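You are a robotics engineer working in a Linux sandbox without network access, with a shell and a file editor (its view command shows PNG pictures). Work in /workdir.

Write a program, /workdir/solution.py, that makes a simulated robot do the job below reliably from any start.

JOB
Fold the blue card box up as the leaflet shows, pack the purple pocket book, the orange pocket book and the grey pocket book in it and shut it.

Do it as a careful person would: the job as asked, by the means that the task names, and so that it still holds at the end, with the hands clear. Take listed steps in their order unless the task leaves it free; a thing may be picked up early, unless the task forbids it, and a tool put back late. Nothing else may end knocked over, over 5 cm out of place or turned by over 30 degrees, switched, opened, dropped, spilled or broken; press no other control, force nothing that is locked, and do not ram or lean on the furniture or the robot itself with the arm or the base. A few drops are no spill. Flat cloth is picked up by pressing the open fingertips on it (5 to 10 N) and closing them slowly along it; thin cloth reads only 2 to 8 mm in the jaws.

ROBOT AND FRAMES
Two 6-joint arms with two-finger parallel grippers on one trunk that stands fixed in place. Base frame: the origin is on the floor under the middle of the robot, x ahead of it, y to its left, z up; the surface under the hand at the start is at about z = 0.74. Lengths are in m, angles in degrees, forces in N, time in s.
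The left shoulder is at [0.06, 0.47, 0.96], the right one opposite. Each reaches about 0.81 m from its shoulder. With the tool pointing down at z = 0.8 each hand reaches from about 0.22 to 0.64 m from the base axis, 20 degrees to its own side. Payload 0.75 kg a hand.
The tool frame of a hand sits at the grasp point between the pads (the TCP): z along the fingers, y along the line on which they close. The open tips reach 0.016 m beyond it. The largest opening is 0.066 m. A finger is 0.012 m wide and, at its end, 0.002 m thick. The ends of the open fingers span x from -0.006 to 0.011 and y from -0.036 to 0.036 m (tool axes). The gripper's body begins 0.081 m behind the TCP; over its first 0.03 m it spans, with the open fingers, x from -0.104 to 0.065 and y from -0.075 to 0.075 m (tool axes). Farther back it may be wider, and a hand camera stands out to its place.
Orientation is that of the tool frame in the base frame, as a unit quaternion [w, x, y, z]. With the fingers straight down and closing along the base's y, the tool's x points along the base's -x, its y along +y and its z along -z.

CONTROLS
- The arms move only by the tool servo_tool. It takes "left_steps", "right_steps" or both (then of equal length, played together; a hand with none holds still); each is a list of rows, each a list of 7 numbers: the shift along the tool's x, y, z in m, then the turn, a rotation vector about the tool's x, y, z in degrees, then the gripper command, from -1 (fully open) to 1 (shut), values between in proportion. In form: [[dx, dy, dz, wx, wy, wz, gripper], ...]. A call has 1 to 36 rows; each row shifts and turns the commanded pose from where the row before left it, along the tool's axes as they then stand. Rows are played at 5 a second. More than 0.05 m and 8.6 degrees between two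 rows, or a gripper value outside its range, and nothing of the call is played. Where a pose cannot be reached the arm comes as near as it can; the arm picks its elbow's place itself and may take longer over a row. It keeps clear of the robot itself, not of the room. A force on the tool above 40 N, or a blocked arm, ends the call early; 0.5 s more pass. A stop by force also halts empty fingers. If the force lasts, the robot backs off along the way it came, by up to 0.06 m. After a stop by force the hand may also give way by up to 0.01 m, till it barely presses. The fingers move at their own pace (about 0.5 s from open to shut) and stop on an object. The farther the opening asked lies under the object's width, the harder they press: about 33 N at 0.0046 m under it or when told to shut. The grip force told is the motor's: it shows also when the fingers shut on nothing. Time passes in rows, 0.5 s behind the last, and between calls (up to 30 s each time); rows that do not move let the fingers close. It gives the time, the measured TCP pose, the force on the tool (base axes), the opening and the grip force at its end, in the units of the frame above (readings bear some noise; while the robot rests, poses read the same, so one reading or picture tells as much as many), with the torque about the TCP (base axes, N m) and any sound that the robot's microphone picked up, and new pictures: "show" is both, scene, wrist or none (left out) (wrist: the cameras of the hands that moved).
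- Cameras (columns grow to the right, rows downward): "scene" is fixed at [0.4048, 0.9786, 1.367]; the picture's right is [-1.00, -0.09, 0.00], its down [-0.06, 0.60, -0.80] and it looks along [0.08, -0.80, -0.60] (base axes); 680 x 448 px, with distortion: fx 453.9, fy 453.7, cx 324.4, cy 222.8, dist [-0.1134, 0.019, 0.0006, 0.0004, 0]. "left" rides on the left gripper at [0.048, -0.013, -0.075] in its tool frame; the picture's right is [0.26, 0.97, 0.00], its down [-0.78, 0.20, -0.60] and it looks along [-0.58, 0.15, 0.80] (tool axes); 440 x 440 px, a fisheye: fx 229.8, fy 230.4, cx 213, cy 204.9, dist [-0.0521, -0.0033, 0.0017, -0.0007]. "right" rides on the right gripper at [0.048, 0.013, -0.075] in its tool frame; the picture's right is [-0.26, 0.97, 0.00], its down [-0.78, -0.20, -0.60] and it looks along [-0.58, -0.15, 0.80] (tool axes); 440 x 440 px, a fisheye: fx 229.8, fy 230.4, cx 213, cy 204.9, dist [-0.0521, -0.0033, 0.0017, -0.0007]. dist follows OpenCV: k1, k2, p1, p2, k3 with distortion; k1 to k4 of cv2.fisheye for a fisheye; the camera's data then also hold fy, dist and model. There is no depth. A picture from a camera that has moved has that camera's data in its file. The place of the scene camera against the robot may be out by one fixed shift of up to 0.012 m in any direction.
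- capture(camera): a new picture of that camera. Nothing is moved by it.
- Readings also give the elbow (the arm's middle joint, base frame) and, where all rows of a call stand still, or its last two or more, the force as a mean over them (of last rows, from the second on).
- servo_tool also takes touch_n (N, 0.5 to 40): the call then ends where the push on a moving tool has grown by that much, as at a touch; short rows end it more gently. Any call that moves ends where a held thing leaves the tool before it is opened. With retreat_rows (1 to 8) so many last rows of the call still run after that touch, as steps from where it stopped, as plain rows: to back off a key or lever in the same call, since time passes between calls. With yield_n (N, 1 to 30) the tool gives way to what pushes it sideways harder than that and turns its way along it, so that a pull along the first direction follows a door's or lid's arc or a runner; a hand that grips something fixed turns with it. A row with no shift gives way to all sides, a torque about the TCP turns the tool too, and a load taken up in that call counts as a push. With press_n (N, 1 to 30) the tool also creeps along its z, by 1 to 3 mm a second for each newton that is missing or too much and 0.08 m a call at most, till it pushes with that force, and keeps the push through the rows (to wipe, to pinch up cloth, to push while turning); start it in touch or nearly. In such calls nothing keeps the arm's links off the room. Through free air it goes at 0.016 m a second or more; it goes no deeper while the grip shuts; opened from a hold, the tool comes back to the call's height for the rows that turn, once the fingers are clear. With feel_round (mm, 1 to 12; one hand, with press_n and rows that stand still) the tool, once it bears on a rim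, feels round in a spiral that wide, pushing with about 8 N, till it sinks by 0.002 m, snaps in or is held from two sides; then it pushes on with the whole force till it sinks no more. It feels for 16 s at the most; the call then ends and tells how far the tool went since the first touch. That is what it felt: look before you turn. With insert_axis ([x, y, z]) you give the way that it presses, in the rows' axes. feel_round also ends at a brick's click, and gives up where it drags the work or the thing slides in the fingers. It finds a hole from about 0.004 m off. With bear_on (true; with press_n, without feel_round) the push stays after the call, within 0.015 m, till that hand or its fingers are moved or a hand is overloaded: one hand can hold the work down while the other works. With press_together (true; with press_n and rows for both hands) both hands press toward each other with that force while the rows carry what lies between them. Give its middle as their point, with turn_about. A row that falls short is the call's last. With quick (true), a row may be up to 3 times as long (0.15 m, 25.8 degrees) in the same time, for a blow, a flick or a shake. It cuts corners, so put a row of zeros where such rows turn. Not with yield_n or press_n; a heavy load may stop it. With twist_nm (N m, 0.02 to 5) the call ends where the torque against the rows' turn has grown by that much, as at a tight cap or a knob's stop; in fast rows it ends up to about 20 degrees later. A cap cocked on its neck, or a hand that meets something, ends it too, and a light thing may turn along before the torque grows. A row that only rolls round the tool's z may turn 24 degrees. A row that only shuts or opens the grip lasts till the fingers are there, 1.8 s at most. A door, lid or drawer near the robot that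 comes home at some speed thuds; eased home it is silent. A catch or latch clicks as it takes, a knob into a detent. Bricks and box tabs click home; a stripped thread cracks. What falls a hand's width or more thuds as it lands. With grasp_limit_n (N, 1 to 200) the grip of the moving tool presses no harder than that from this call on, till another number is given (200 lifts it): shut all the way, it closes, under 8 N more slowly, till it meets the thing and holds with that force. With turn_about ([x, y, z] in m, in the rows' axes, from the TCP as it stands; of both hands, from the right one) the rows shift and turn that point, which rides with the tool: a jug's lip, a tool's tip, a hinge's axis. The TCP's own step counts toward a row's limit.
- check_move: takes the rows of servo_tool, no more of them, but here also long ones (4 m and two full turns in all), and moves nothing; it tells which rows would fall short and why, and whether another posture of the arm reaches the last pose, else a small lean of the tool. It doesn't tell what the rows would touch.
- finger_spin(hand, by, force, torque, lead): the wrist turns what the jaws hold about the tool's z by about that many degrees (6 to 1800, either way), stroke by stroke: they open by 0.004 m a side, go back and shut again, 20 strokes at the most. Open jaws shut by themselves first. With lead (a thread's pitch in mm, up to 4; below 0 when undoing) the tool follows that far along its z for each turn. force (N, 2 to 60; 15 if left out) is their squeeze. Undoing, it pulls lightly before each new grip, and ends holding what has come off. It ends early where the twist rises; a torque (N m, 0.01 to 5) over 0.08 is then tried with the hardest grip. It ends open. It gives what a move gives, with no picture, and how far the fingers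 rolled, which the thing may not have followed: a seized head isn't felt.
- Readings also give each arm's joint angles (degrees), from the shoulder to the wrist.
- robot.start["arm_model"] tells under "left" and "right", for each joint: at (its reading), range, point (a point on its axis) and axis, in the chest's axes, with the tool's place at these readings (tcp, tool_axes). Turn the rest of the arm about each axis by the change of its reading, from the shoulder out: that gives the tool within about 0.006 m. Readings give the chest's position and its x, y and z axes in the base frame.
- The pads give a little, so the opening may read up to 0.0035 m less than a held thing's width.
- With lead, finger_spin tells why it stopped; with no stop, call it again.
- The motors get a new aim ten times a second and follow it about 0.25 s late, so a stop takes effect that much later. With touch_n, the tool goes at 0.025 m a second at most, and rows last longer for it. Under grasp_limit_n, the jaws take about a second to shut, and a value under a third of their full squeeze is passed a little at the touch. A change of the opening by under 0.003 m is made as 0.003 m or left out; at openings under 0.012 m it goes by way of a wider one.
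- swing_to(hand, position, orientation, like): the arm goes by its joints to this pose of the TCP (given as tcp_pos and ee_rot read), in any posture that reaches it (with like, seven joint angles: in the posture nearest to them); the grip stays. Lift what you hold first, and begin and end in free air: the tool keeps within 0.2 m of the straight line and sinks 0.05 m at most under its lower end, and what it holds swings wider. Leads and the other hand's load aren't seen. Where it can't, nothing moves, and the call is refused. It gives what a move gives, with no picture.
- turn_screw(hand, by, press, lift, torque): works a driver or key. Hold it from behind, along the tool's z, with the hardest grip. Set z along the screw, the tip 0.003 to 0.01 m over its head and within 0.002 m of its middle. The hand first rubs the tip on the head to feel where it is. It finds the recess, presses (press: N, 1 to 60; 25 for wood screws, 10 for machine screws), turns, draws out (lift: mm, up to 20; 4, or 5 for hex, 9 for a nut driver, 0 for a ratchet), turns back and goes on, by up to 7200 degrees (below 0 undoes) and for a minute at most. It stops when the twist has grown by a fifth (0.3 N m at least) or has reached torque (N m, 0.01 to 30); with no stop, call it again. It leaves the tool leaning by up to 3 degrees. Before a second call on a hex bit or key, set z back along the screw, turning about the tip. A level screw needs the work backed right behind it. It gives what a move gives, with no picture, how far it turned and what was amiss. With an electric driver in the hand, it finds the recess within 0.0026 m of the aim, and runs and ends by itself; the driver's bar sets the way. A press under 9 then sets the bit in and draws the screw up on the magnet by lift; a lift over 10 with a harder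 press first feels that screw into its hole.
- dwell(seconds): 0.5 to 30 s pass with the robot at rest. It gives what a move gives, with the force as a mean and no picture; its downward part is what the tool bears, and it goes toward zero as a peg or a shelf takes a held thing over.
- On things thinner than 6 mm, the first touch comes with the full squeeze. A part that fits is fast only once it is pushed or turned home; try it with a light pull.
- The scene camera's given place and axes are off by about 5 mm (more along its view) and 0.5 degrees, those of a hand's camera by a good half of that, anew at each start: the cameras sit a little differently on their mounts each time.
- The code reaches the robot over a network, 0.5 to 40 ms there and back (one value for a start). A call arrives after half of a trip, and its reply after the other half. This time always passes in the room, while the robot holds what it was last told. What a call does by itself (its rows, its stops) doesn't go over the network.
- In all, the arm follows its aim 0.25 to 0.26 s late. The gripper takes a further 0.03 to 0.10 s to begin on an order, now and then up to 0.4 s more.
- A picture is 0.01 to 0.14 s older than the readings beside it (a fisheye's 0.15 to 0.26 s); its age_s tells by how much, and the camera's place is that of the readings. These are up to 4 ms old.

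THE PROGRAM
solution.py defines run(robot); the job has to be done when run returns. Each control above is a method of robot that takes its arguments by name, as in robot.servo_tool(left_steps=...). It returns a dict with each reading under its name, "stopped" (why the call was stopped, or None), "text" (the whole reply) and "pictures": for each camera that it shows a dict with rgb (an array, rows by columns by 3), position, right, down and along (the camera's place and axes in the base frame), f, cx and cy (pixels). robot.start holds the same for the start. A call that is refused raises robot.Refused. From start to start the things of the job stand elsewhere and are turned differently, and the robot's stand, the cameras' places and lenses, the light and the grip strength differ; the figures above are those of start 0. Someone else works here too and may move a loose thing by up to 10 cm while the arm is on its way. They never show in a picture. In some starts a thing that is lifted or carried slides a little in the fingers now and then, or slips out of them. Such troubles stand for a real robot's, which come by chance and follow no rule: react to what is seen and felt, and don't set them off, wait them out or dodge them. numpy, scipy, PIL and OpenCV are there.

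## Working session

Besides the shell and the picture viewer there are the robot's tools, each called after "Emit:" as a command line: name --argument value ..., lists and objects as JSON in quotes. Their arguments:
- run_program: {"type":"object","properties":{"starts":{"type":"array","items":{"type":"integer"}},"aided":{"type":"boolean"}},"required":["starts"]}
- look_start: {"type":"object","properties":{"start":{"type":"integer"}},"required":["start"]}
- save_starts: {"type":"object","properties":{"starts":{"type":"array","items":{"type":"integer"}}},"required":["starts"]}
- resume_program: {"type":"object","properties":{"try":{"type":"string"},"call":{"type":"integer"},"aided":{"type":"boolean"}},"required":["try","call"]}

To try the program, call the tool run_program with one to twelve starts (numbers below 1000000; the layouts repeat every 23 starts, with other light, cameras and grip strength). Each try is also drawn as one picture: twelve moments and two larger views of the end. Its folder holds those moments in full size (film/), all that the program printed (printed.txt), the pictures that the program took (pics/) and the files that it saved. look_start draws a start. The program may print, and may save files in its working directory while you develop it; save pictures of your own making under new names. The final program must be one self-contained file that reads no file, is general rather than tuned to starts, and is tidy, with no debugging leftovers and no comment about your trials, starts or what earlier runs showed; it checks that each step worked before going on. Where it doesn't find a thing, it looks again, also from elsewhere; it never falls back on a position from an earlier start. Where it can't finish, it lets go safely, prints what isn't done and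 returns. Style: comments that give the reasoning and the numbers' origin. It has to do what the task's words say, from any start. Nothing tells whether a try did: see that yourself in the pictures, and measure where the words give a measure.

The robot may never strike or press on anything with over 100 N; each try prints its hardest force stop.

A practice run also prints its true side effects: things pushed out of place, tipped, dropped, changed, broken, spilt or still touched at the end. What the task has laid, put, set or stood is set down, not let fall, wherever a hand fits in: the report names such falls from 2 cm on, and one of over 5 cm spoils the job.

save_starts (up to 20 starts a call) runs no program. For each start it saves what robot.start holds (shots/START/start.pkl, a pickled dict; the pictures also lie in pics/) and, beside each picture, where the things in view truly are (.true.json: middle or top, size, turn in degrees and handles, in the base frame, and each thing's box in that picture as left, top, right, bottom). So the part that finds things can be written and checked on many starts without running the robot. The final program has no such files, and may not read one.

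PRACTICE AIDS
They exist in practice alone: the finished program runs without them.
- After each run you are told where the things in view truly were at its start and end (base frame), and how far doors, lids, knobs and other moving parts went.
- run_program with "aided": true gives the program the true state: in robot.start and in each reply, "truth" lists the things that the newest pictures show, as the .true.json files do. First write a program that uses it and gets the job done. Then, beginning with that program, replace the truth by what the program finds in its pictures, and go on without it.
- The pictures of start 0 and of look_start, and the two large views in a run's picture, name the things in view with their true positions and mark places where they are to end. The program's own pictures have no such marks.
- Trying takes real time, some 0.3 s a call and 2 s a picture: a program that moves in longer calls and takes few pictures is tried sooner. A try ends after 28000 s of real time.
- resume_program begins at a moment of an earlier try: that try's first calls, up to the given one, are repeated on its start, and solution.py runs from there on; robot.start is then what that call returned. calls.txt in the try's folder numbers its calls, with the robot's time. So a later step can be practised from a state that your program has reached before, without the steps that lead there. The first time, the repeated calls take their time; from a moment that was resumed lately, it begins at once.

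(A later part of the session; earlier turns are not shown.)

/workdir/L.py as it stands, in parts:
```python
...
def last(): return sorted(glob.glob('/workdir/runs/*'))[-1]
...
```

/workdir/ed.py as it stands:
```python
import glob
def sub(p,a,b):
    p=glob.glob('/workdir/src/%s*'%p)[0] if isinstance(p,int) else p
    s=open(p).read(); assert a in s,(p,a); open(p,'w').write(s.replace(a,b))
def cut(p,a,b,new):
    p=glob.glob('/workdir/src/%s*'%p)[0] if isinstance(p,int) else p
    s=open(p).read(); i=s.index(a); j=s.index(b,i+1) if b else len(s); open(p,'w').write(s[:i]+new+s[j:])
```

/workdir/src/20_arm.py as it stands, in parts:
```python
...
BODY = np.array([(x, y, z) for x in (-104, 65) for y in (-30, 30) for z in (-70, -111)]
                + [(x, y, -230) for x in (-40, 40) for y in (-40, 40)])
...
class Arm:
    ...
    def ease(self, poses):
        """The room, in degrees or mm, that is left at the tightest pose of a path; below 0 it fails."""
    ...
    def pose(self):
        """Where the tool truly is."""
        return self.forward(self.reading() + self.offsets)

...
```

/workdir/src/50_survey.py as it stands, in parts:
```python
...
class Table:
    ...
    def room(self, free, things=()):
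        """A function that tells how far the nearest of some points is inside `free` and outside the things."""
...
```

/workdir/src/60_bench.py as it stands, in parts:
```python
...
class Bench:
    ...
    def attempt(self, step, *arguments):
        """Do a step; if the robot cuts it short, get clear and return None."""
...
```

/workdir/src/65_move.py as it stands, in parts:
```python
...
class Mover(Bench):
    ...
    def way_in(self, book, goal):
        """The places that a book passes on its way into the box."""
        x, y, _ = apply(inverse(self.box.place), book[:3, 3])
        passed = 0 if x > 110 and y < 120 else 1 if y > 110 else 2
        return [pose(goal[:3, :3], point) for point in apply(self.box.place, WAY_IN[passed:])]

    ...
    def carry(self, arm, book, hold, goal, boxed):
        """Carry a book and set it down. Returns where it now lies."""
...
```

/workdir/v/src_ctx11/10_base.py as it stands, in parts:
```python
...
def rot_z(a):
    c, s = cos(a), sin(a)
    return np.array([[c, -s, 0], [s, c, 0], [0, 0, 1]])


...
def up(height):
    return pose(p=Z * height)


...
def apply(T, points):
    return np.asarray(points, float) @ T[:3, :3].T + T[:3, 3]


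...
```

```bash
cd /workdir && cat src/60_bench.py src/65_move.py src/90_run.py dev/f2.py
```

```text
# --------------------------------------------------------------------------------------- looking

class Bench:
    """Both arms and all that is known of the scene."""

    def __init__(self, robot):
        self.link = Link(robot)
        self.left, self.right = Arm(self.link, "left"), Arm(self.link, "right")
        self.box = self.table = None
        self.books = {}       # books on the table, in the base frame
        self.aboard = {}      # books on the box, in the box frame
        self.locked = False   # whether the front wall's tabs are home

    def use(self, arm):
        """Clear the other arm out of this one's way."""
        # Where both hands are at the box, the left one is on top and has to leave first.
        if arm is self.right or apart(self.left.here(), self.right.here())[0] < 300:
            self.left.park()
        if arm is self.left:
            self.right.park()
        return arm

    def survey(self, arm, place):
        """Look at the flat blank from several postures, and calibrate the arm on its known outline."""
        middle = apply(place, (0, 25, 0))
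        heading = rot_z(atan2(*(middle - arm.shoulder)[1::-1]))
        views, tips = [], []
        # The tool's lean sideways and towards the shoulder, its spin and its distance.
        for side, lean, spin, distance in ((0, 0, 0, 200), (0, -30, 0, 190), (35, 0, -60, 160), (0, 15, -85, 130),
                                           (-35, 0, 0, 160), (-20, -15, 85, 150), (0, 15, 60, 130), (0, 0, 0, 100)):
            # A blank that is out of reach is looked at from farther back and more aslant.
            for far in np.linspace(0, 1, 21):
                R = heading @ rot((side * (1 - 0.7 * far), lean - (55 + lean) * far, 0)) @ rot_z(spin) @ DOWN
                T = tool_at(middle, R, vec(-10 + 50 * far, 0, distance + 280 * far))
                if arm.ease([T]) > 4:
                    arm.travel(T, 50)
                    camera = arm.look()
                    _, rough = match_blank(camera, place[:2, 3], vec(110, 110), yaw_of(place) + np.arange(-12, 13, 2))
                    seen, information, agreeing = fit_blank(camera, rough)
                    if agreeing > 120:
                        views.append((camera, seen, information))
                        tips += find_tips(camera, arm.mount)
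                    break
        if len(views) < 4:
            return None, []
        place, misfit = calibrate(arm, views, tips, place)
        say(arm.name, len(views), len(tips), round(misfit, 1), arm.offsets, arm.mount[:3, 3])
        # Views that disagree mean that the blank was moved in between.
        return place if misfit < 4 else None, [camera for camera, _, _ in views]

    def find_blank(self):
        """Find the blank and calibrate both arms on it. Returns the pictures, or None if it moved meanwhile."""
        self.use(self.left).park()
        scene = Camera(self.link.call("capture", camera="scene")["pictures"]["scene"])
        _, place = match_blank(scene, vec(430, 50), vec(250, 550), np.arange(0, 360, 4))
        arms, places, cameras = (self.left, self.right), [], []
        for arm in arms:
            place, views = self.survey(self.use(arm), place)
            if place is None:
                return None
            places.append(place)
            cameras += [(arm, camera) for camera in views]
        # No view shows how an arm is turned about its shoulder; but both arms have seen the same blank.
        levers = [np.radians(np.cross(Z, T[:3, 3] - arm.shoulder))[:2] for arm, T in zip(arms, places)]
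        turns = np.linalg.solve(np.column_stack([levers[0], -levers[1]]), (places[1] - places[0])[:2, 3])
        say("turns", turns, yaw_of(places[0]) + turns[0] - yaw_of(places[1]) - turns[1])
        if np.abs(turns).max() > 3:
            return None
        for arm, turn in zip(arms, turns):
            arm.offsets[0] += arm.sign * turn
        self.box = Box(about(self.left.shoulder, rot_z(turns[0])) @ places[0])
        return [camera.placed(arm.forward(camera.joints + arm.offsets) @ arm.mount) for arm, camera in cameras]

    def find_things(self):
        """Find the blank and the books, and map the table."""
        cameras = self.find_blank() or self.find_blank() or self.find_blank()
        if not cameras:
            raise Failed("the flat blank is not to be seen")
        cameras += self.find_books(PACKING_ORDER)
        self.table = Table(cameras, self.box.place, self.books.values())

    def find_books(self, colours):
        """Look over the whole table in reach, then closely at the likeliest places of each book."""
        cameras, guesses = [], {colour: [] for colour in colours}
        for x, y in ((350, -130), (580, -130), (580, -380), (350, -380), (350, 20), (550, 100), (580, 370), (350, 300)):
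            arm = self.use(self.right if y < 0 else self.left)
            T = arm.view_pose(vec(x, y, TABLE), 300, Y)
            if T is not None:
                arm.go(T, max(200, self.headroom()), WIDE)
                cameras.append(arm.look())
                for colour in colours:
                    guesses[colour].append(find_book(cameras[-1], colour, on_table(x, y, 0), (170, 280)))
        for colour in colours:
            # Views that see it at the same place back each other up.
            votes = [sum(score ** 3 for other, score in guesses[colour] if apart(book, other)[0] < 20) + own / 10
                     for book, own in guesses[colour]]
            ranked = [guesses[colour][n] for n in np.argsort(votes)[::-1]]
            say(colour, [(round(float(s), 2), *B[:2, 3].astype(int).tolist()) for B, s in ranked[:4]])
            for book, score in ranked[:4]:
                if score < 0.7:
                    book = self.inspect(self.right if book[1, 3] < 0 else self.left, colour, book)
                if book is not None:
                    self.note(colour, book)
                    break
            else:
                raise Failed("the %s book is nowhere to be seen" % colour)
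        return cameras

    def inspect(self, arm, colour, book):
        """Look down on a place; the book's pose if it lies thereabouts."""
        for distance, reach, least in ((170, 25, 0.45), (270, 130, 0.55)):
            T = arm.view_pose(book[:3, 3], max(distance, self.headroom() + 45), book[:3, 0])
            if T is not None:
                self.use(arm).go(T, self.headroom(), WIDE)
                arm.follow([(T, WIDE)])
                found, score = find_book(arm.look(), colour, book, reach)
                self.check_book(colour, found, score)
                if score > least:
                    return found
        return None

    def note(self, colour, book):
        """Remember where a book lies: on the table, or on the box and so moving with it."""
        self.books.pop(colour, None)
        self.aboard.pop(colour, None)
        book = on_table(*book[:2, 3], yaw_of(book))
        local = inverse(self.box.place) @ book
        if abs(local[0, 3]) < 105 and -60 < local[1, 3] < 230:
            self.aboard[colour] = up(CARD) @ local
        else:
            self.books[colour] = book

    def whereabouts(self, colour):
        return self.box.place @ self.aboard[colour] if colour in self.aboard else self.books[colour]

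    def headroom(self):
        """A height over the table at which the fingertips clear the box."""
        return max(100, np.vstack(self.box.corners())[:, 2].max() + 30)

    def see(self, loose=None, focus=(0, 30, 0)):
        """Look at the box and update its place, and the angles of the creases for which `loose` lists some to try."""
        arm, loose, guesses = self.use(self.left), loose or {}, [{}]
        if self.box.angles["back wall"] > 0:
            # Once raised, the lid may be shut, ajar or sprung open to any degree, and it keeps creeping.
            loose = {"back wall": np.arange(8, 91, 4), "lid": np.arange(0, 97, 4), "lid flap": np.arange(22, 100, 8)}
            guesses += [dict(zip(loose, state)) for state in ((88, 92, 86), (86, 78, 90), (50, 50, 45), (32, 40, 55), (30, 0, 55))]
        for attempt in range(3):
            across = arm.here()[:3, 1] if attempt == 0 else self.box.place[:3, 2 - attempt]
            T = arm.view_pose(apply(self.box.place, focus), self.headroom() + 110 + 40 * attempt, across)
            if T is None:
                continue
            arm.go(T, self.headroom(), WIDE)
            arm.follow([(T, WIDE)])
            camera = arm.look()
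            # The wider search is for a box that was pushed aside.
            for reach, turn in ((30, 4), (150, 90)):
                box, agreement = max((match_box(camera, self.box.folded(guess), loose, reach, turn) for guess in guesses),
                                     key=lambda match: match[1])
                if agreement <= 0.85:
                    self.check_box(box, agreement, 0)
                if agreement > 0.85:
                    box, agreeing = fit_box(camera, box, loose)
                    self.check_box(box, agreement, agreeing)
                    if agreeing > 50:
                        self.box = box
                        return camera
        raise Failed("the box does not look as it should")

    def approach(self, T, opening, arm=None):
        """Come down from above to a pose in the box frame."""
        arm, T = arm or self.left, self.box.place @ T
        arm.go(T, self.headroom(), opening)
        arm.move(T, opening, speed=20, within=1.0)

    def play(self, stops, push=(0, 0, 0), arm=None, **options):
        """Arm.follow for poses and a push in the box frame."""
        place = self.box.place
        (arm or self.left).follow([(place @ T, opening) for T, opening in stops], push=place[:3, :3] @ push, **options)

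    def fingertips(self, side=0):
        """Where the left hand's fingertips are in the box frame: their middle, or the one on a side."""
        return apply(inverse(self.box.place) @ self.left.pose(), TIP + Y * side * self.left.gap() / 2)

    def let_go(self, arm):
        """Open a little, so as not to spread the card round the fingers, draw them out and rise."""
        here = arm.here()
        if apply(here, TIP)[2] < TABLE + self.headroom() - 5:
            arm.follow([(here, np.clip(arm.gap() + 12, 20, WIDE) if arm.gap() > 0.8 else None)], rest=1)
            arm.follow([(arm.raised(here @ up(-40), 0), None)], speed=20)
            arm.rise(self.headroom())

    def put_down(self, arm):
        """If the jaws still hold a book, lower it until something bears it."""
        if arm.holds_book():
            here = arm.here()
            with suppress(Stopped):
                arm.follow([(up(TABLE + 5 - apply(here, TIP)[2]) @ here, None)], speed=4, touch_n=12)

    def get_clear(self):
        """Let go of everything and lift both hands."""
        for arm in (self.left, self.right):
            self.put_down(arm)
            # A hand that is caught on the card may be stopped again on its way out.
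            for _ in range(3):
                with suppress(Stopped):
                    self.let_go(arm)
            arm.learn_lag()

    def attempt(self, step, *arguments):
        """Do a step; if the robot cuts it short, get clear and return None."""
        try:
            return step(*arguments)
        except Stopped as stop:
            say(stop)
            self.get_clear()
            return None

    def wait(self, seconds):
        self.link.call("dwell", seconds=seconds)


# ------------------------------------------------------------------ moving the books and the box

PIVOT = 75 * Y       # about this point the half-folded box turns in the least room
# Books are carried just over the 23 mm blocks on the table, and so cannot fall far if they slip.
# At that height they go round the box's side and in between its back ears.
CARRY_HEIGHT = 34
WAY_IN = np.array([(165, 120, 0), (0, 120, 0), (0, 4, 0)])


class Mover(Bench):
    """Carrying the books, and sliding the box to where the arms can work on it."""

    def way_in(self, book, goal):
        """The places that a book passes on its way into the box."""
        x, y, _ = apply(inverse(self.box.place), book[:3, 3])
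        passed = 0 if x > 110 and y < 120 else 1 if y > 110 else 2
        return [pose(goal[:3, :3], point) for point in apply(self.box.place, WAY_IN[passed:])]

    def plan_carry(self, arm, book, goal, boxed):
        """The least tilted hold across a book that serves all the way: (hold, goal), or None.

        A book may be laid either way round. Only a nearly upright hand fits between the box's walls."""
        def room(hold, end):
            way = [up(CARRY_HEIGHT) @ T for T in (book, *(self.way_in(book, end) if boxed else ()), end)]
            return min(arm.ease([T @ hold]) for T in (book, end, *way))

        tilts, sides = (range(-20, 21, 5), (-4, 0, 4)) if boxed else (range(-45, 46, 5), range(-12, 13, 3))
        for tilt, side in sorted(((t, s) for t in tilts for s in sides), key=lambda lean: abs(lean[0]) + 4 * abs(lean[1])):
            holds = [tool_at((0, 0, max(6, 1.5 + 33 * sin(abs(side)))), rot_y(side) @ rot_x(tilt) @ axes(-Z, way * X)) for way in (1, -1)]
            plans = [(hold, goal @ pose(rot_z(turn))) for hold in holds for turn in (0, 180)
                     if apply(hold, BODY)[:, 2].min() > 20 and arm.ease([book @ hold]) > 3]
            rooms = [room(*plan) for plan in plans]
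            if max(rooms, default=0) > 3:
                return plans[np.argmax(rooms)]
        return None

    def bare_spots(self, book, places, near):
        """Where a book could lie on the table with the box at any of `places`, the nearest to `near` first."""
        things = [apply(other, BOOK_CORNERS) for other in self.books.values() if other is not book]
        room = self.table.room(self.table.free, things + [apply(place, np.vstack(self.box.corners())) for place in places])
        spots = [on_table(x, y, yaw) for x in range(260, 540, 20) for y in range(-300, 241, 20) for yaw in range(0, 180, 30)]
        # The outline takes in the open fingers.
        outline = np.array([(x, y, 0) for x in (-36, 0, 36) for y in (-41, -14, 14, 41)])
        return (spot for spot in sorted(spots, key=lambda T: np.linalg.norm(T[:2, 3] - near)) if room(apply(spot, outline)) > 18)

    def plan_leg(self, book, goal, boxed):
        """The arm, hold and end of a book's next move: to its goal, or else to where the other arm takes over."""
        arms = (self.left, self.right)
        for arm in arms:
            plan = self.plan_carry(arm, book, goal, boxed)
            if plan:
                return (arm, *plan)
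        first, second = ([arm for arm in arms if self.plan_carry(arm, T, T, upright)] for T, upright in ((book, False), (goal, boxed)))
        for spot in self.bare_spots(book, [self.box.place], (380, 40)) if first else ():
            if any(self.plan_carry(arm, pose(p=12 * arm.sign * Y) @ spot, goal, boxed) for arm in second):
                for arm in first:
                    plan = self.plan_carry(arm, book, spot, False)
                    if plan:
                        return (arm, *plan)
        raise Failed("a book lies out of reach")

    def carry(self, arm, book, hold, goal, boxed):
        """Carry a book and set it down. Returns where it now lies."""
        arm.go(up(20) @ book @ hold, self.headroom(), WIDE)
        arm.move(up(20) @ book @ hold, WIDE, speed=20, within=1.5)
        arm.follow([(book @ hold, None)], speed=6)
        arm.follow([(book @ hold, 0)], rest=5, grasp_limit_n=20)
        way = [*(self.way_in(book, goal) if boxed else ()), goal]
        # Only if the box stands between the book and the first of these places is it lifted over the walls.
        rim = apply(self.box.place, self.box.rim())
        near = cdist(rim[:, :2], np.linspace(book[:2, 3], way[0][:2, 3], 30)).min(1) < (55 if len(way) != 2 else 0)
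        height = max(CARRY_HEIGHT + 6, rim[near, 2].max(initial=0) - TABLE + 18)
        start, first = arm.raised(book @ hold, height), arm.raised(way[0] @ hold, height)
        say("carry", arm.name, "gap", round(arm.gap(), 1), "h", round(height), len(way), "tilt", np.round(np.degrees(np.arcsin(hold[:2, 2]))))
        for move in (lambda: arm.follow([(start, None)], speed=10), lambda: arm.travel(first, straight=True),
                     lambda: arm.follow([(arm.raised(T @ hold, CARRY_HEIGHT + 6), None) for T in way for _ in range(2)], speed=12),
                     lambda: arm.move(up(8) @ goal @ hold, speed=10, within=1.5), lambda: arm.follow([(up(-1) @ goal @ hold, None)], speed=3)):
            # The pads give, so a held book reads about a millimetre less than its width.
            if not 49 < arm.gap() < 57:
                raise Stopped("the book is not in the jaws")
            move()
        arm.follow([(goal @ hold, 58)], rest=2)
        arm.rise(self.headroom())
        return goal

    def bring(self, colour, goal, boxed):
        """Get a book from wherever it lies to a place in the box or on the table."""
        arm, slipped = self.right if self.whereabouts(colour)[1, 3] < -60 else self.left, False
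        for count in range(12):
            book = self.inspect(arm, colour, self.whereabouts(colour))
            if book is None:
                self.find_books([colour])
                arm = self.right if self.whereabouts(colour)[1, 3] < 0 else self.left
                continue
            self.note(colour, book)
            book = self.whereabouts(colour)
            miss = np.abs(apply(inverse(goal) @ book, BOOK_CORNERS)).max(0) - BOOK / 2
            # A book that has merely dropped into its place is taken up again and set down.
            if (miss[:2] < (vec(6, 8) + max(0, count - 5) if boxed else 15)).all() and not (slipped and count < 9):
                return
            seen_by, (arm, hold, end) = arm, self.plan_leg(book, goal, boxed)
            # An arm takes a book only where its own camera has just seen it.
            if arm is not seen_by:
                continue
            slipped = self.attempt(self.carry, arm, book, hold, end, boxed) is None
            self.note(colour, on_table(*apply(arm.here(), TIP)[:2], yaw_of(arm.here() @ inverse(hold))) if slipped else end)
        raise Failed("the %s book does not get to its place" % colour)

    def reach(self, left, options=(1, -1), right=lambda option: [], pressed=()):
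        """Make sure that the arms can do a move, if need be by sliding the box on the table.

        `left(option)` and `right(option)` list the hands' poses in the box frame; the usual options
        are the two ways round of the jaws. `pressed` lists points that the table has to bear.
        Returns the best option."""
        moves = [(option, left(option), right(option)) for option in options]

        def room(place, move):
            # The right hand works at the box's right side, which has to face that arm, or the arms would cross.
            if move[2] and place[1, 0] > -0.6:
                return -100
            helper = self.right.ease(place @ T for T in move[2])
            return helper if helper < 0 else min(helper, self.left.ease(place @ T for T in move[1]))

        def merit(move):
            # Of the options that are easy enough, the one with the least swing of the joints wins.
            ease = room(self.box.place, move)
            if ease < 8:
                return ease
            return min(ease, 25) + 10 - np.abs(self.left.joints(self.box.place @ move[1][0]) - self.left.aim).max() / 36

        def best_route(books):
            # A few steps more are worth it for a place that leaves the arms more room.
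            best, most, longest = None, 4, np.inf
            for route in self.routes(books):
                if len(route) > longest or most > 12:
                    break
                ease = max(room(route[-1], move) for move in moves) if self.borne(route[-1], pressed) > 8 else 0
                if ease > most:
                    best, most, longest = route, ease, min(longest, len(route) + 3)
            return best

        for _ in range(10):
            move = max(moves, key=merit)
            if merit(move) > 2.5 and self.borne(self.box.place, pressed) > 0:
                hand = np.vstack([apply(self.box.place @ T, HAND_POINTS) for T in move[1]])
                if all((np.abs(apply(inverse(book), hand)) > BOOK / 2 + (4, 4, 22)).any(1).all() for book in self.books.values()):
                    return move[0]
                self.make_way([self.box.place], [hand[hand[:, 2] < TABLE + 31]])
                continue
            route = best_route(self.books.values())
            if route:
                self.attempt(self.slide, route)
            else:
                route = best_route([])
                if not route:
                    break
                self.make_way(route, [apply(place, np.vstack(self.box.corners())) for place in route])
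            self.see()
        raise Failed("the box cannot be brought within reach")

    def make_way(self, route, shapes):
        """Lay the book that reaches farthest into some shapes aside, clear of the box's route."""
        colour = max(self.books, key=lambda colour: max(inside(hull(shape), [p]) for shape in shapes
                                                        for p in apply(self.books[colour], BOOK_CORNERS)))
        spot = next(self.bare_spots(self.books[colour], route, (330, -90)), None)
        if spot is None:
            raise Failed("there is no room on the table")
        self.bring(colour, spot, False)

    def borne(self, place, points):
        """How far some points of the box lie inside the part of the table that surely bears them."""
        return inside(self.table.firm, apply(place, points)) if len(points) else np.inf

    def margins(self, books):
        """A function that tells how far the box at a place is clear of other things, of the robot's
        stand and of tipping off the table."""
        rim, table = self.box.rim(), self.table
        rooms = table.room(table.free | table.air), table.room(np.ones_like(table.free), [apply(book, BOOK_CORNERS) for book in books])

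        def margins_at(place):
            points = apply(place, rim)
            return vec(*(room(points) - 12 for room in rooms), points[:, 0].min() - STAND_FRONT + 10, self.borne(place, [30 * Y]) - 55)
        return margins_at

    def routes(self, books):
        """All ways along which the box can be slid and turned in small steps, the shortest first."""
        start, margins = self.box.place, self.margins(books)
        queue, seen = deque([((0, 0, 0), [start], margins(start))]), {(0, 0, 0)}
        # Pressed on, the flat blank slides but does not turn; that takes a wall to hold it by.
        steps = np.eye(3, dtype=int)[:3 if any(self.box.angles[side] > 70 for side in SIDES) else 2]
        while queue:
            (x, y, turn), route, before = queue.popleft()
            yield route
            for cell in [(x + a, y + b, (turn + c) % 48) for a, b, c in (*steps, *-steps)]:
                if cell not in seen:
                    seen.add(cell)
                    place = pose(p=15 * vec(*cell[:2], 0)) @ start @ about(PIVOT, rot_z(7.5 * cell[2]))
                    after = margins(place)
                    # Where the box already lies too close to something, it must not get closer.
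                    if (after >= np.minimum(before, 0) - 0.01).all():
                        queue.append((cell, route + [place], after))

    def slide(self, route, sides=SIDES):
        """Slide the box as far along a route as one sweep takes it: by a wall that stands, or else by pressing on its base."""
        arm, start, margins = self.use(self.left), self.box.place, self.margins(self.books.values())
        # A loose side stays where it is left, so it is held leaning a little inwards.
        walls = [pose(rot_z(90), WALL_MIDDLE * Y)] * self.locked + [
            self.box.crease(side) @ pose(rot_y(0 if self.locked else -5)) for side in sides if self.box.angles[side] > 70]
        holds = [wall @ tool_at(22 * Z, rot_x(tilt) @ axes(-Z, way * X)) for tilt in (0, -25, 25) for wall in walls for way in (1, -1)]
        gripped = bool(holds)
        holds = holds or [tool_at((0, y, CARD - 0.2), rot_z(spin) @ DOWN) for y in (45, 80) for spin in (0, 180)]
        sweeps = ([blend(start @ pose(p=PIVOT), goal @ pose(p=PIVOT), u) @ pose(p=-PIVOT) for u in np.linspace(0, 1, 13)]
                  for goal in route[:0:-1] if apart(start, goal)[1] < 130)
        least = np.minimum(margins(start), 0) - 4
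        plans = ((sweep, hold) for sweep in sweeps if all((margins(place) > least).all() for place in sweep) for hold in holds
                 if arm.ease(place @ hold for place in (up(70) @ start, *sweep, up(70) @ sweep[-1])) > 0)
        sweep, hold = next(plans, (None, None))
        if sweep is None:
            raise Failed("the box is out of reach")
        say("slide", sweep[-1][:2, 3], round(yaw_of(sweep[-1])))
        stops, end = [(place @ hold, None) for place in sweep], sweep[-1] @ hold
        if gripped:
            self.approach(up(38) @ hold, 30)
            self.play([(hold, None)], speed=10)
            self.play([(hold, 0)], rest=2, grasp_limit_n=200)
            arm.follow(stops, speed=10, turn_speed=3)
            arm.follow([(end, 24)], rest=1)
        else:
            self.approach(up(4) @ hold, WIDE)
            self.play([(hold, None)], speed=2)
            # The pads grip the card twice as well as the table does, which resists with about 4 N.
            drag = 4 * unit((end - start @ hold)[:3, 3] + 1e-6)
            arm.follow(stops, push=drag - 10 * Z, speed=8, turn_speed=3)
        arm.follow([(end, None), (up(70) @ end, None)])
        self.box.place = sweep[-1]
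# --------------------------------------------------------------------------------------- the job

STEPS = (("find the blank and the books", Packer.find_things),
         ("fold up the sides", Packer.fold_sides),
         ("turn in the ears", Packer.fold_ears),
         ("roll and lock the front wall", Packer.lock_front),
         ("pack the books", Packer.pack),
         ("fold the lid's wings and flap", Packer.fold_lid_edges),
         ("shut the lid", Packer.shut))


def run(robot):
    packer = Packer(robot)
    for n, (_, step) in enumerate(STEPS):
        try:
            step(packer)
        except (Failed, robot.Refused) as reason:
            print("Gave up: %s. Not done: %s." % (reason, ", ".join(what for what, _ in STEPS[n:])))
            break
    for step in (packer.get_clear, packer.left.park, packer.right.park):
        with suppress(Failed, robot.Refused):
            step()
def main(robot):
    J=revive(robot,Packer) if RESUME else Packer(robot); go=not RESUME; BENCH.append(J)
    for name,(_,f) in zip('found sides ears locked packed flap shut'.split(),STEPS):
        if go:
            f(J); J.mark(name)
            if name==UNTIL: return
        go=go or name=={'front':'ears','rolled':'ears','left side':'found','right side':'found'}.get(FROM,FROM)
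    J.get_clear(); J.left.park(); J.right.park()
```

```bash
cd /workdir && cat mock.py | head -120; cat mk_all.sh
```

```text
# kinematic dry run: no physics, no pictures
exec(open('L.py').read())
import sys
exec(open('dev/hooks.py').read()); RESUME=FROM=UNTIL=None; exec(open(sys.argv[1]).read())
Arm.lag=lambda self,q,h=0: np.zeros(6)
class Mock:
    def __init__(s,i):
        s.start=dict(start(i)); s.i=i; s.t=0; s.warn=[]; s.calls=0; s.pics=0
    def servo_tool(s,**kw):
        s.calls+=1; r=dict(stopped=None,text='heard: click, click')
        for n in ('left','right'):
            if n+'_steps' not in kw: continue
            arm=s.link.arms[n]; q=arm.reading(); T=arm.forward(q); rows=kw[n+'_steps']; assert 0<len(rows)<=36; s.t+=len(rows)/5+.5
            for row in rows:
                T=T@pose(rot(row[3:6]),np.array(row[:3])*1000); q=arm.joints(T,q); hand=apply(T,HAND_POINTS)
                bad=[k for k,b in dict(limit=(q<JOINT_MIN).any() or (q>JOINT_MAX).any(),stand=np.maximum(hand[:,0]-172,hand[:,2]-838).min()<0,table=hand[40:,2].min()<745,sing=abs(q[4])<5,thing=s.hits(T,(1-row[6])*33)).items() if b]
                if bad:
                    w=n[0]+':'+bad[0]+'@'+'/'.join(f.name for f in traceback.extract_stack()[-9:-4] if f.name not in('<lambda>','attempt','main'))
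                    if w not in s.warn: s.warn.append(w)
            o=(1-rows[-1][6])*33; st=[f.name for f in traceback.extract_stack()]
            if kw.get('grasp_limit_n')==9 or abs(o-56)<1e-3: o+=8
            if o<1: o=53 if 'carry' in st else 8.3 if 'roll' in st or 'slide' in st or 'seat_tabs' in st else 2
            r.update({n+'_grasp_force':0,n+'_joint angles':np.insert(q,2,0),n+'_tcp_pos':T[:3,3]/1000,n+'_opening':o/1000})
        return r
    def hits(s,T,o):
        p=apply(T,np.vstack([finger(-1,o),finger(1,o)])); p=p[p[:,2]<TABLE+27]
        if not len(p) or 'carry' in [f.name for f in traceback.extract_stack()]: return False
        return any((np.abs(apply(inverse(B),p)[:,:2])<BOOK[:2]/2+2).all(1).any() for B in s.J.books.values())
    def dwell(s,seconds): s.t+=seconds; return dict(text='',stopped=None)
def look(self): self.link.robot.pics+=1; self.link.robot.t+=1; return self
Arm.look=look
def find_things(self):
    r=self.link.robot; r.link=self.link; r.J=self; T=truth0(r.i); P=lambda t:on_table(*np.array(t['centre'][:2])*1000,t['yaw'])
    place=P(T['box']); self.box=Box(place); r.books={c:P(T[c+' pocket book']) for c in PACKING_ORDER}
    self.use(self.left).park()
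    for a in (self.left,self.right): self.survey(self.use(a),place)
    self.find_books(PACKING_ORDER)
    t=self.table=Table.__new__(Table); t.free=np.zeros((534,267),np.uint8); o=apply(place,np.c_[OUTLINE,0*OUTLINE[:,0]])
    t.paint(t.free,np.array([(x,y) for x in (min(215,o[:,0].min()),o[:,0].max()+40) for y in (-650,o[:,1].max())]),1,0)
    for k,v in T.items():
        if 'block' in k: t.paint(t.free,apply(P(v),BOOK_CORNERS*.6),0,5)
    t.finish(t.free,place,r.books.values())
STEPS=(("find",find_things),)+STEPS[1:]
find_cut_edge=lambda *a:88
match_blank=lambda c,*a:(1,None); fit_blank=lambda *a:(0,0,0)
match_box=lambda c,box,*a:(box,1+box.angles['lid']/1000); fit_box=lambda c,box,*a:(box,99)
def find_book(c,colour,frame,reach):
    B=c.link.robot.books[colour]; J=c.link.robot.J
    return (J.whereabouts(colour) if J.table else B),0.9
Bench.check_box=Bench.check_book=Bench.rep=lambda *a,**k:None
Bench.mark=lambda s,n:say(n)
for i in (list(map(int,sys.argv[2:])) or range(23)):
    r=Mock(i); OUT.clear(); t0=time.time(); err=''
    try: main(r)
    except Failed as e: err='FAILED '+str(e)+' '+'/'.join(f.name for f in traceback.extract_tb(sys.exc_info()[2])[2:])
    out=' '.join(w[1][:2]+w[2][0] if w[1]=='carry' else '>'+','.join(str(round(float(x))) for x in re.findall(r'-?[\d.]+',' '.join(w[2:]))) if w[1]=='slide' else w[1][:3] for w in map(str.split,OUT) if w[1] not in PACKING_ORDER+('SOUND',))
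    out=re.sub('fou |sid |inn |fro |rol |loc cal cal cal ','',out)
    print(i,'%ds c%d'%(r.t,time.time()-t0),out,*r.warn,err,flush=True)
(timeout 560 python3 mock.py dev/f2.py 0 1 2 3 4 5 6 7 8 9 10 11 > v/m1.txt 2>&1 & timeout 560 python3 mock.py dev/f2.py 12 13 14 15 16 17 18 19 20 21 22 > v/m2.txt 2>&1; wait); cat v/m1.txt v/m2.txt | sed -E 's/(lef|rig) //g' > v/mock.txt
```

```bash
cd /workdir && sed -e "s/if w not in s.warn: s.warn.append(w)/if w not in s.warn: s.warn.append(w); print(w,q.round(),T[:3,3].round())/" mock.py > /tmp/mock2.py && python3 /tmp/mock2.py dev/f2.py 2 13 | cut -c1-200
```

```text
r:limit@bring/carry/travel [ 55.  71.  20.   5.  87. 115.] [400.  37. 796.]
r:limit@pack/bring/carry [ 55.  71.  20.   5.  87. 115.] [400.  37. 796.]
2 1187s c5 lef rig rig rig lef lef ear >397,199,-97 loc >402,248,-112 cal cal car cal cal pac >357,308,-112 >337,269,-82 fla >339,244,-74 shu r:limit@bring/carry/travel r:limit@pack/bring/carry 
r:limit@bring/carry/travel [ 51.  70.  22.   0.  88. -97.] [439.  -2. 796.]
r:limit@pack/bring/carry [ 51.  71.  20.   0.  89. -99.] [439.  -1. 796.]
13 1213s c7 lef rig rig rig lef lef ear cal >373,214,-97 loc cal cal car cal pac >313,244,-97 fla >345,215,-75 shu r:limit@bring/carry/travel r:limit@pack/bring/carry 
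```

```bash
cd /workdir && cp -r src v/src_ctx12 && cat > /tmp/e.py <<'EOF'
from ed import *
sub(65,'''that serves all the way: (hold, goal), or None.''','''that serves all the way: (hold, places to pass), or None.''')
sub(65,'''        def room(hold, end):
            way = [up(CARRY_HEIGHT) @ T for T in (book, *(self.way_in(book, end) if boxed else ()), end)]
            return min(arm.ease([T @ hold]) for T in (book, end, *way))

''','''        def room(hold, way):
            return min(arm.ease([T @ hold]) for T in (book, way[-1], *(up(CARRY_HEIGHT) @ T for T in (book, *way))))

        ways = [[*(self.way_in(book, end) if boxed else ()), end] for end in (goal, goal @ pose(rot_z(180)))]
''')
sub(65,'''            plans = [(hold, goal @ pose(rot_z(turn))) for hold in holds for turn in (0, 180)
                     if apply(hold, BODY)[:, 2].min() > 20 and arm.ease([book @ hold]) > 3]''','''            plans = [(hold, way) for hold in holds for way in ways if apply(hold, BODY)[:, 2].min() > 20 and arm.ease([book @ hold]) > 3]''')
sub(65,'''"""The arm, hold and end of a book's next move''','''"""The arm, hold and way of a book's next move''')
sub(65,'''    def carry(self, arm, book, hold, goal, boxed):
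        """Carry a book and set it down. Returns where it now lies."""
''','''    def carry(self, arm, book, hold, way):
        """Carry a book past some places and set it down at the last. Returns where it now lies."""
        goal = way[-1]
''')
sub(65,'''        way = [*(self.way_in(book, goal) if boxed else ()), goal]
''','')
sub(65,'''(arm, hold, end) = arm, self.plan_leg''','''(arm, hold, way) = arm, self.plan_leg''')
sub(65,'''self.attempt(self.carry, arm, book, hold, end, boxed) is None''','''self.attempt(self.carry, arm, book, hold, way) is None''')
sub(65,'''if slipped else end)''','''if slipped else way[-1])''')
EOF
python3 /tmp/e.py 2>&1 || PYTHONPATH=. python3 /tmp/e.py; sh mk_all.sh; cut -c1-260 v/mock.txt | awk '{print $1,$2,$(NF-1),$NF}' | tr '\n' ';'; grep '^8 ' v/mock.txt
```

```text
0 1246s fla shu;1 1270s >345,243,-76 shu;2 1179s >339,244,-74 shu;3 1155s >338,191,-75 shu;4 1256s >335,227,-82 shu;5 1224s >333,210,-79 shu;6 1304s >328,207,-73 shu;7 1252s >341,226,-77 shu;8 1410s >332,56,-46 shu;9 1226s >347,252,-78 shu;10 1298s >341,220,-77 shu;11 1293s >337,235,-77 shu;12 1253s >324,169,-67 shu;13 1208s >345,215,-75 shu;14 1240s >340,216,-77 shu;15 1197s >344,221,-76 shu;16 1294s >335,232,-79 shu;17 1266s >344,218,-76 shu;18 1241s >344,248,-77 shu;19 1249s fla shu;20 1202s >340,216,-77 shu;21 1207s >338,241,-81 shu;22 1272s >338,235,-79 shu;8 1410s c5 >470,107,66 >476,136,88 >476,181,88 >428,112,21 ear >371,114,-24 >332,86,-46 loc >332,176,-46 car cal car cal car cal pac >356,39,-24 >394,33,6 >394,18,6 fla >332,56,-46 shu 
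```

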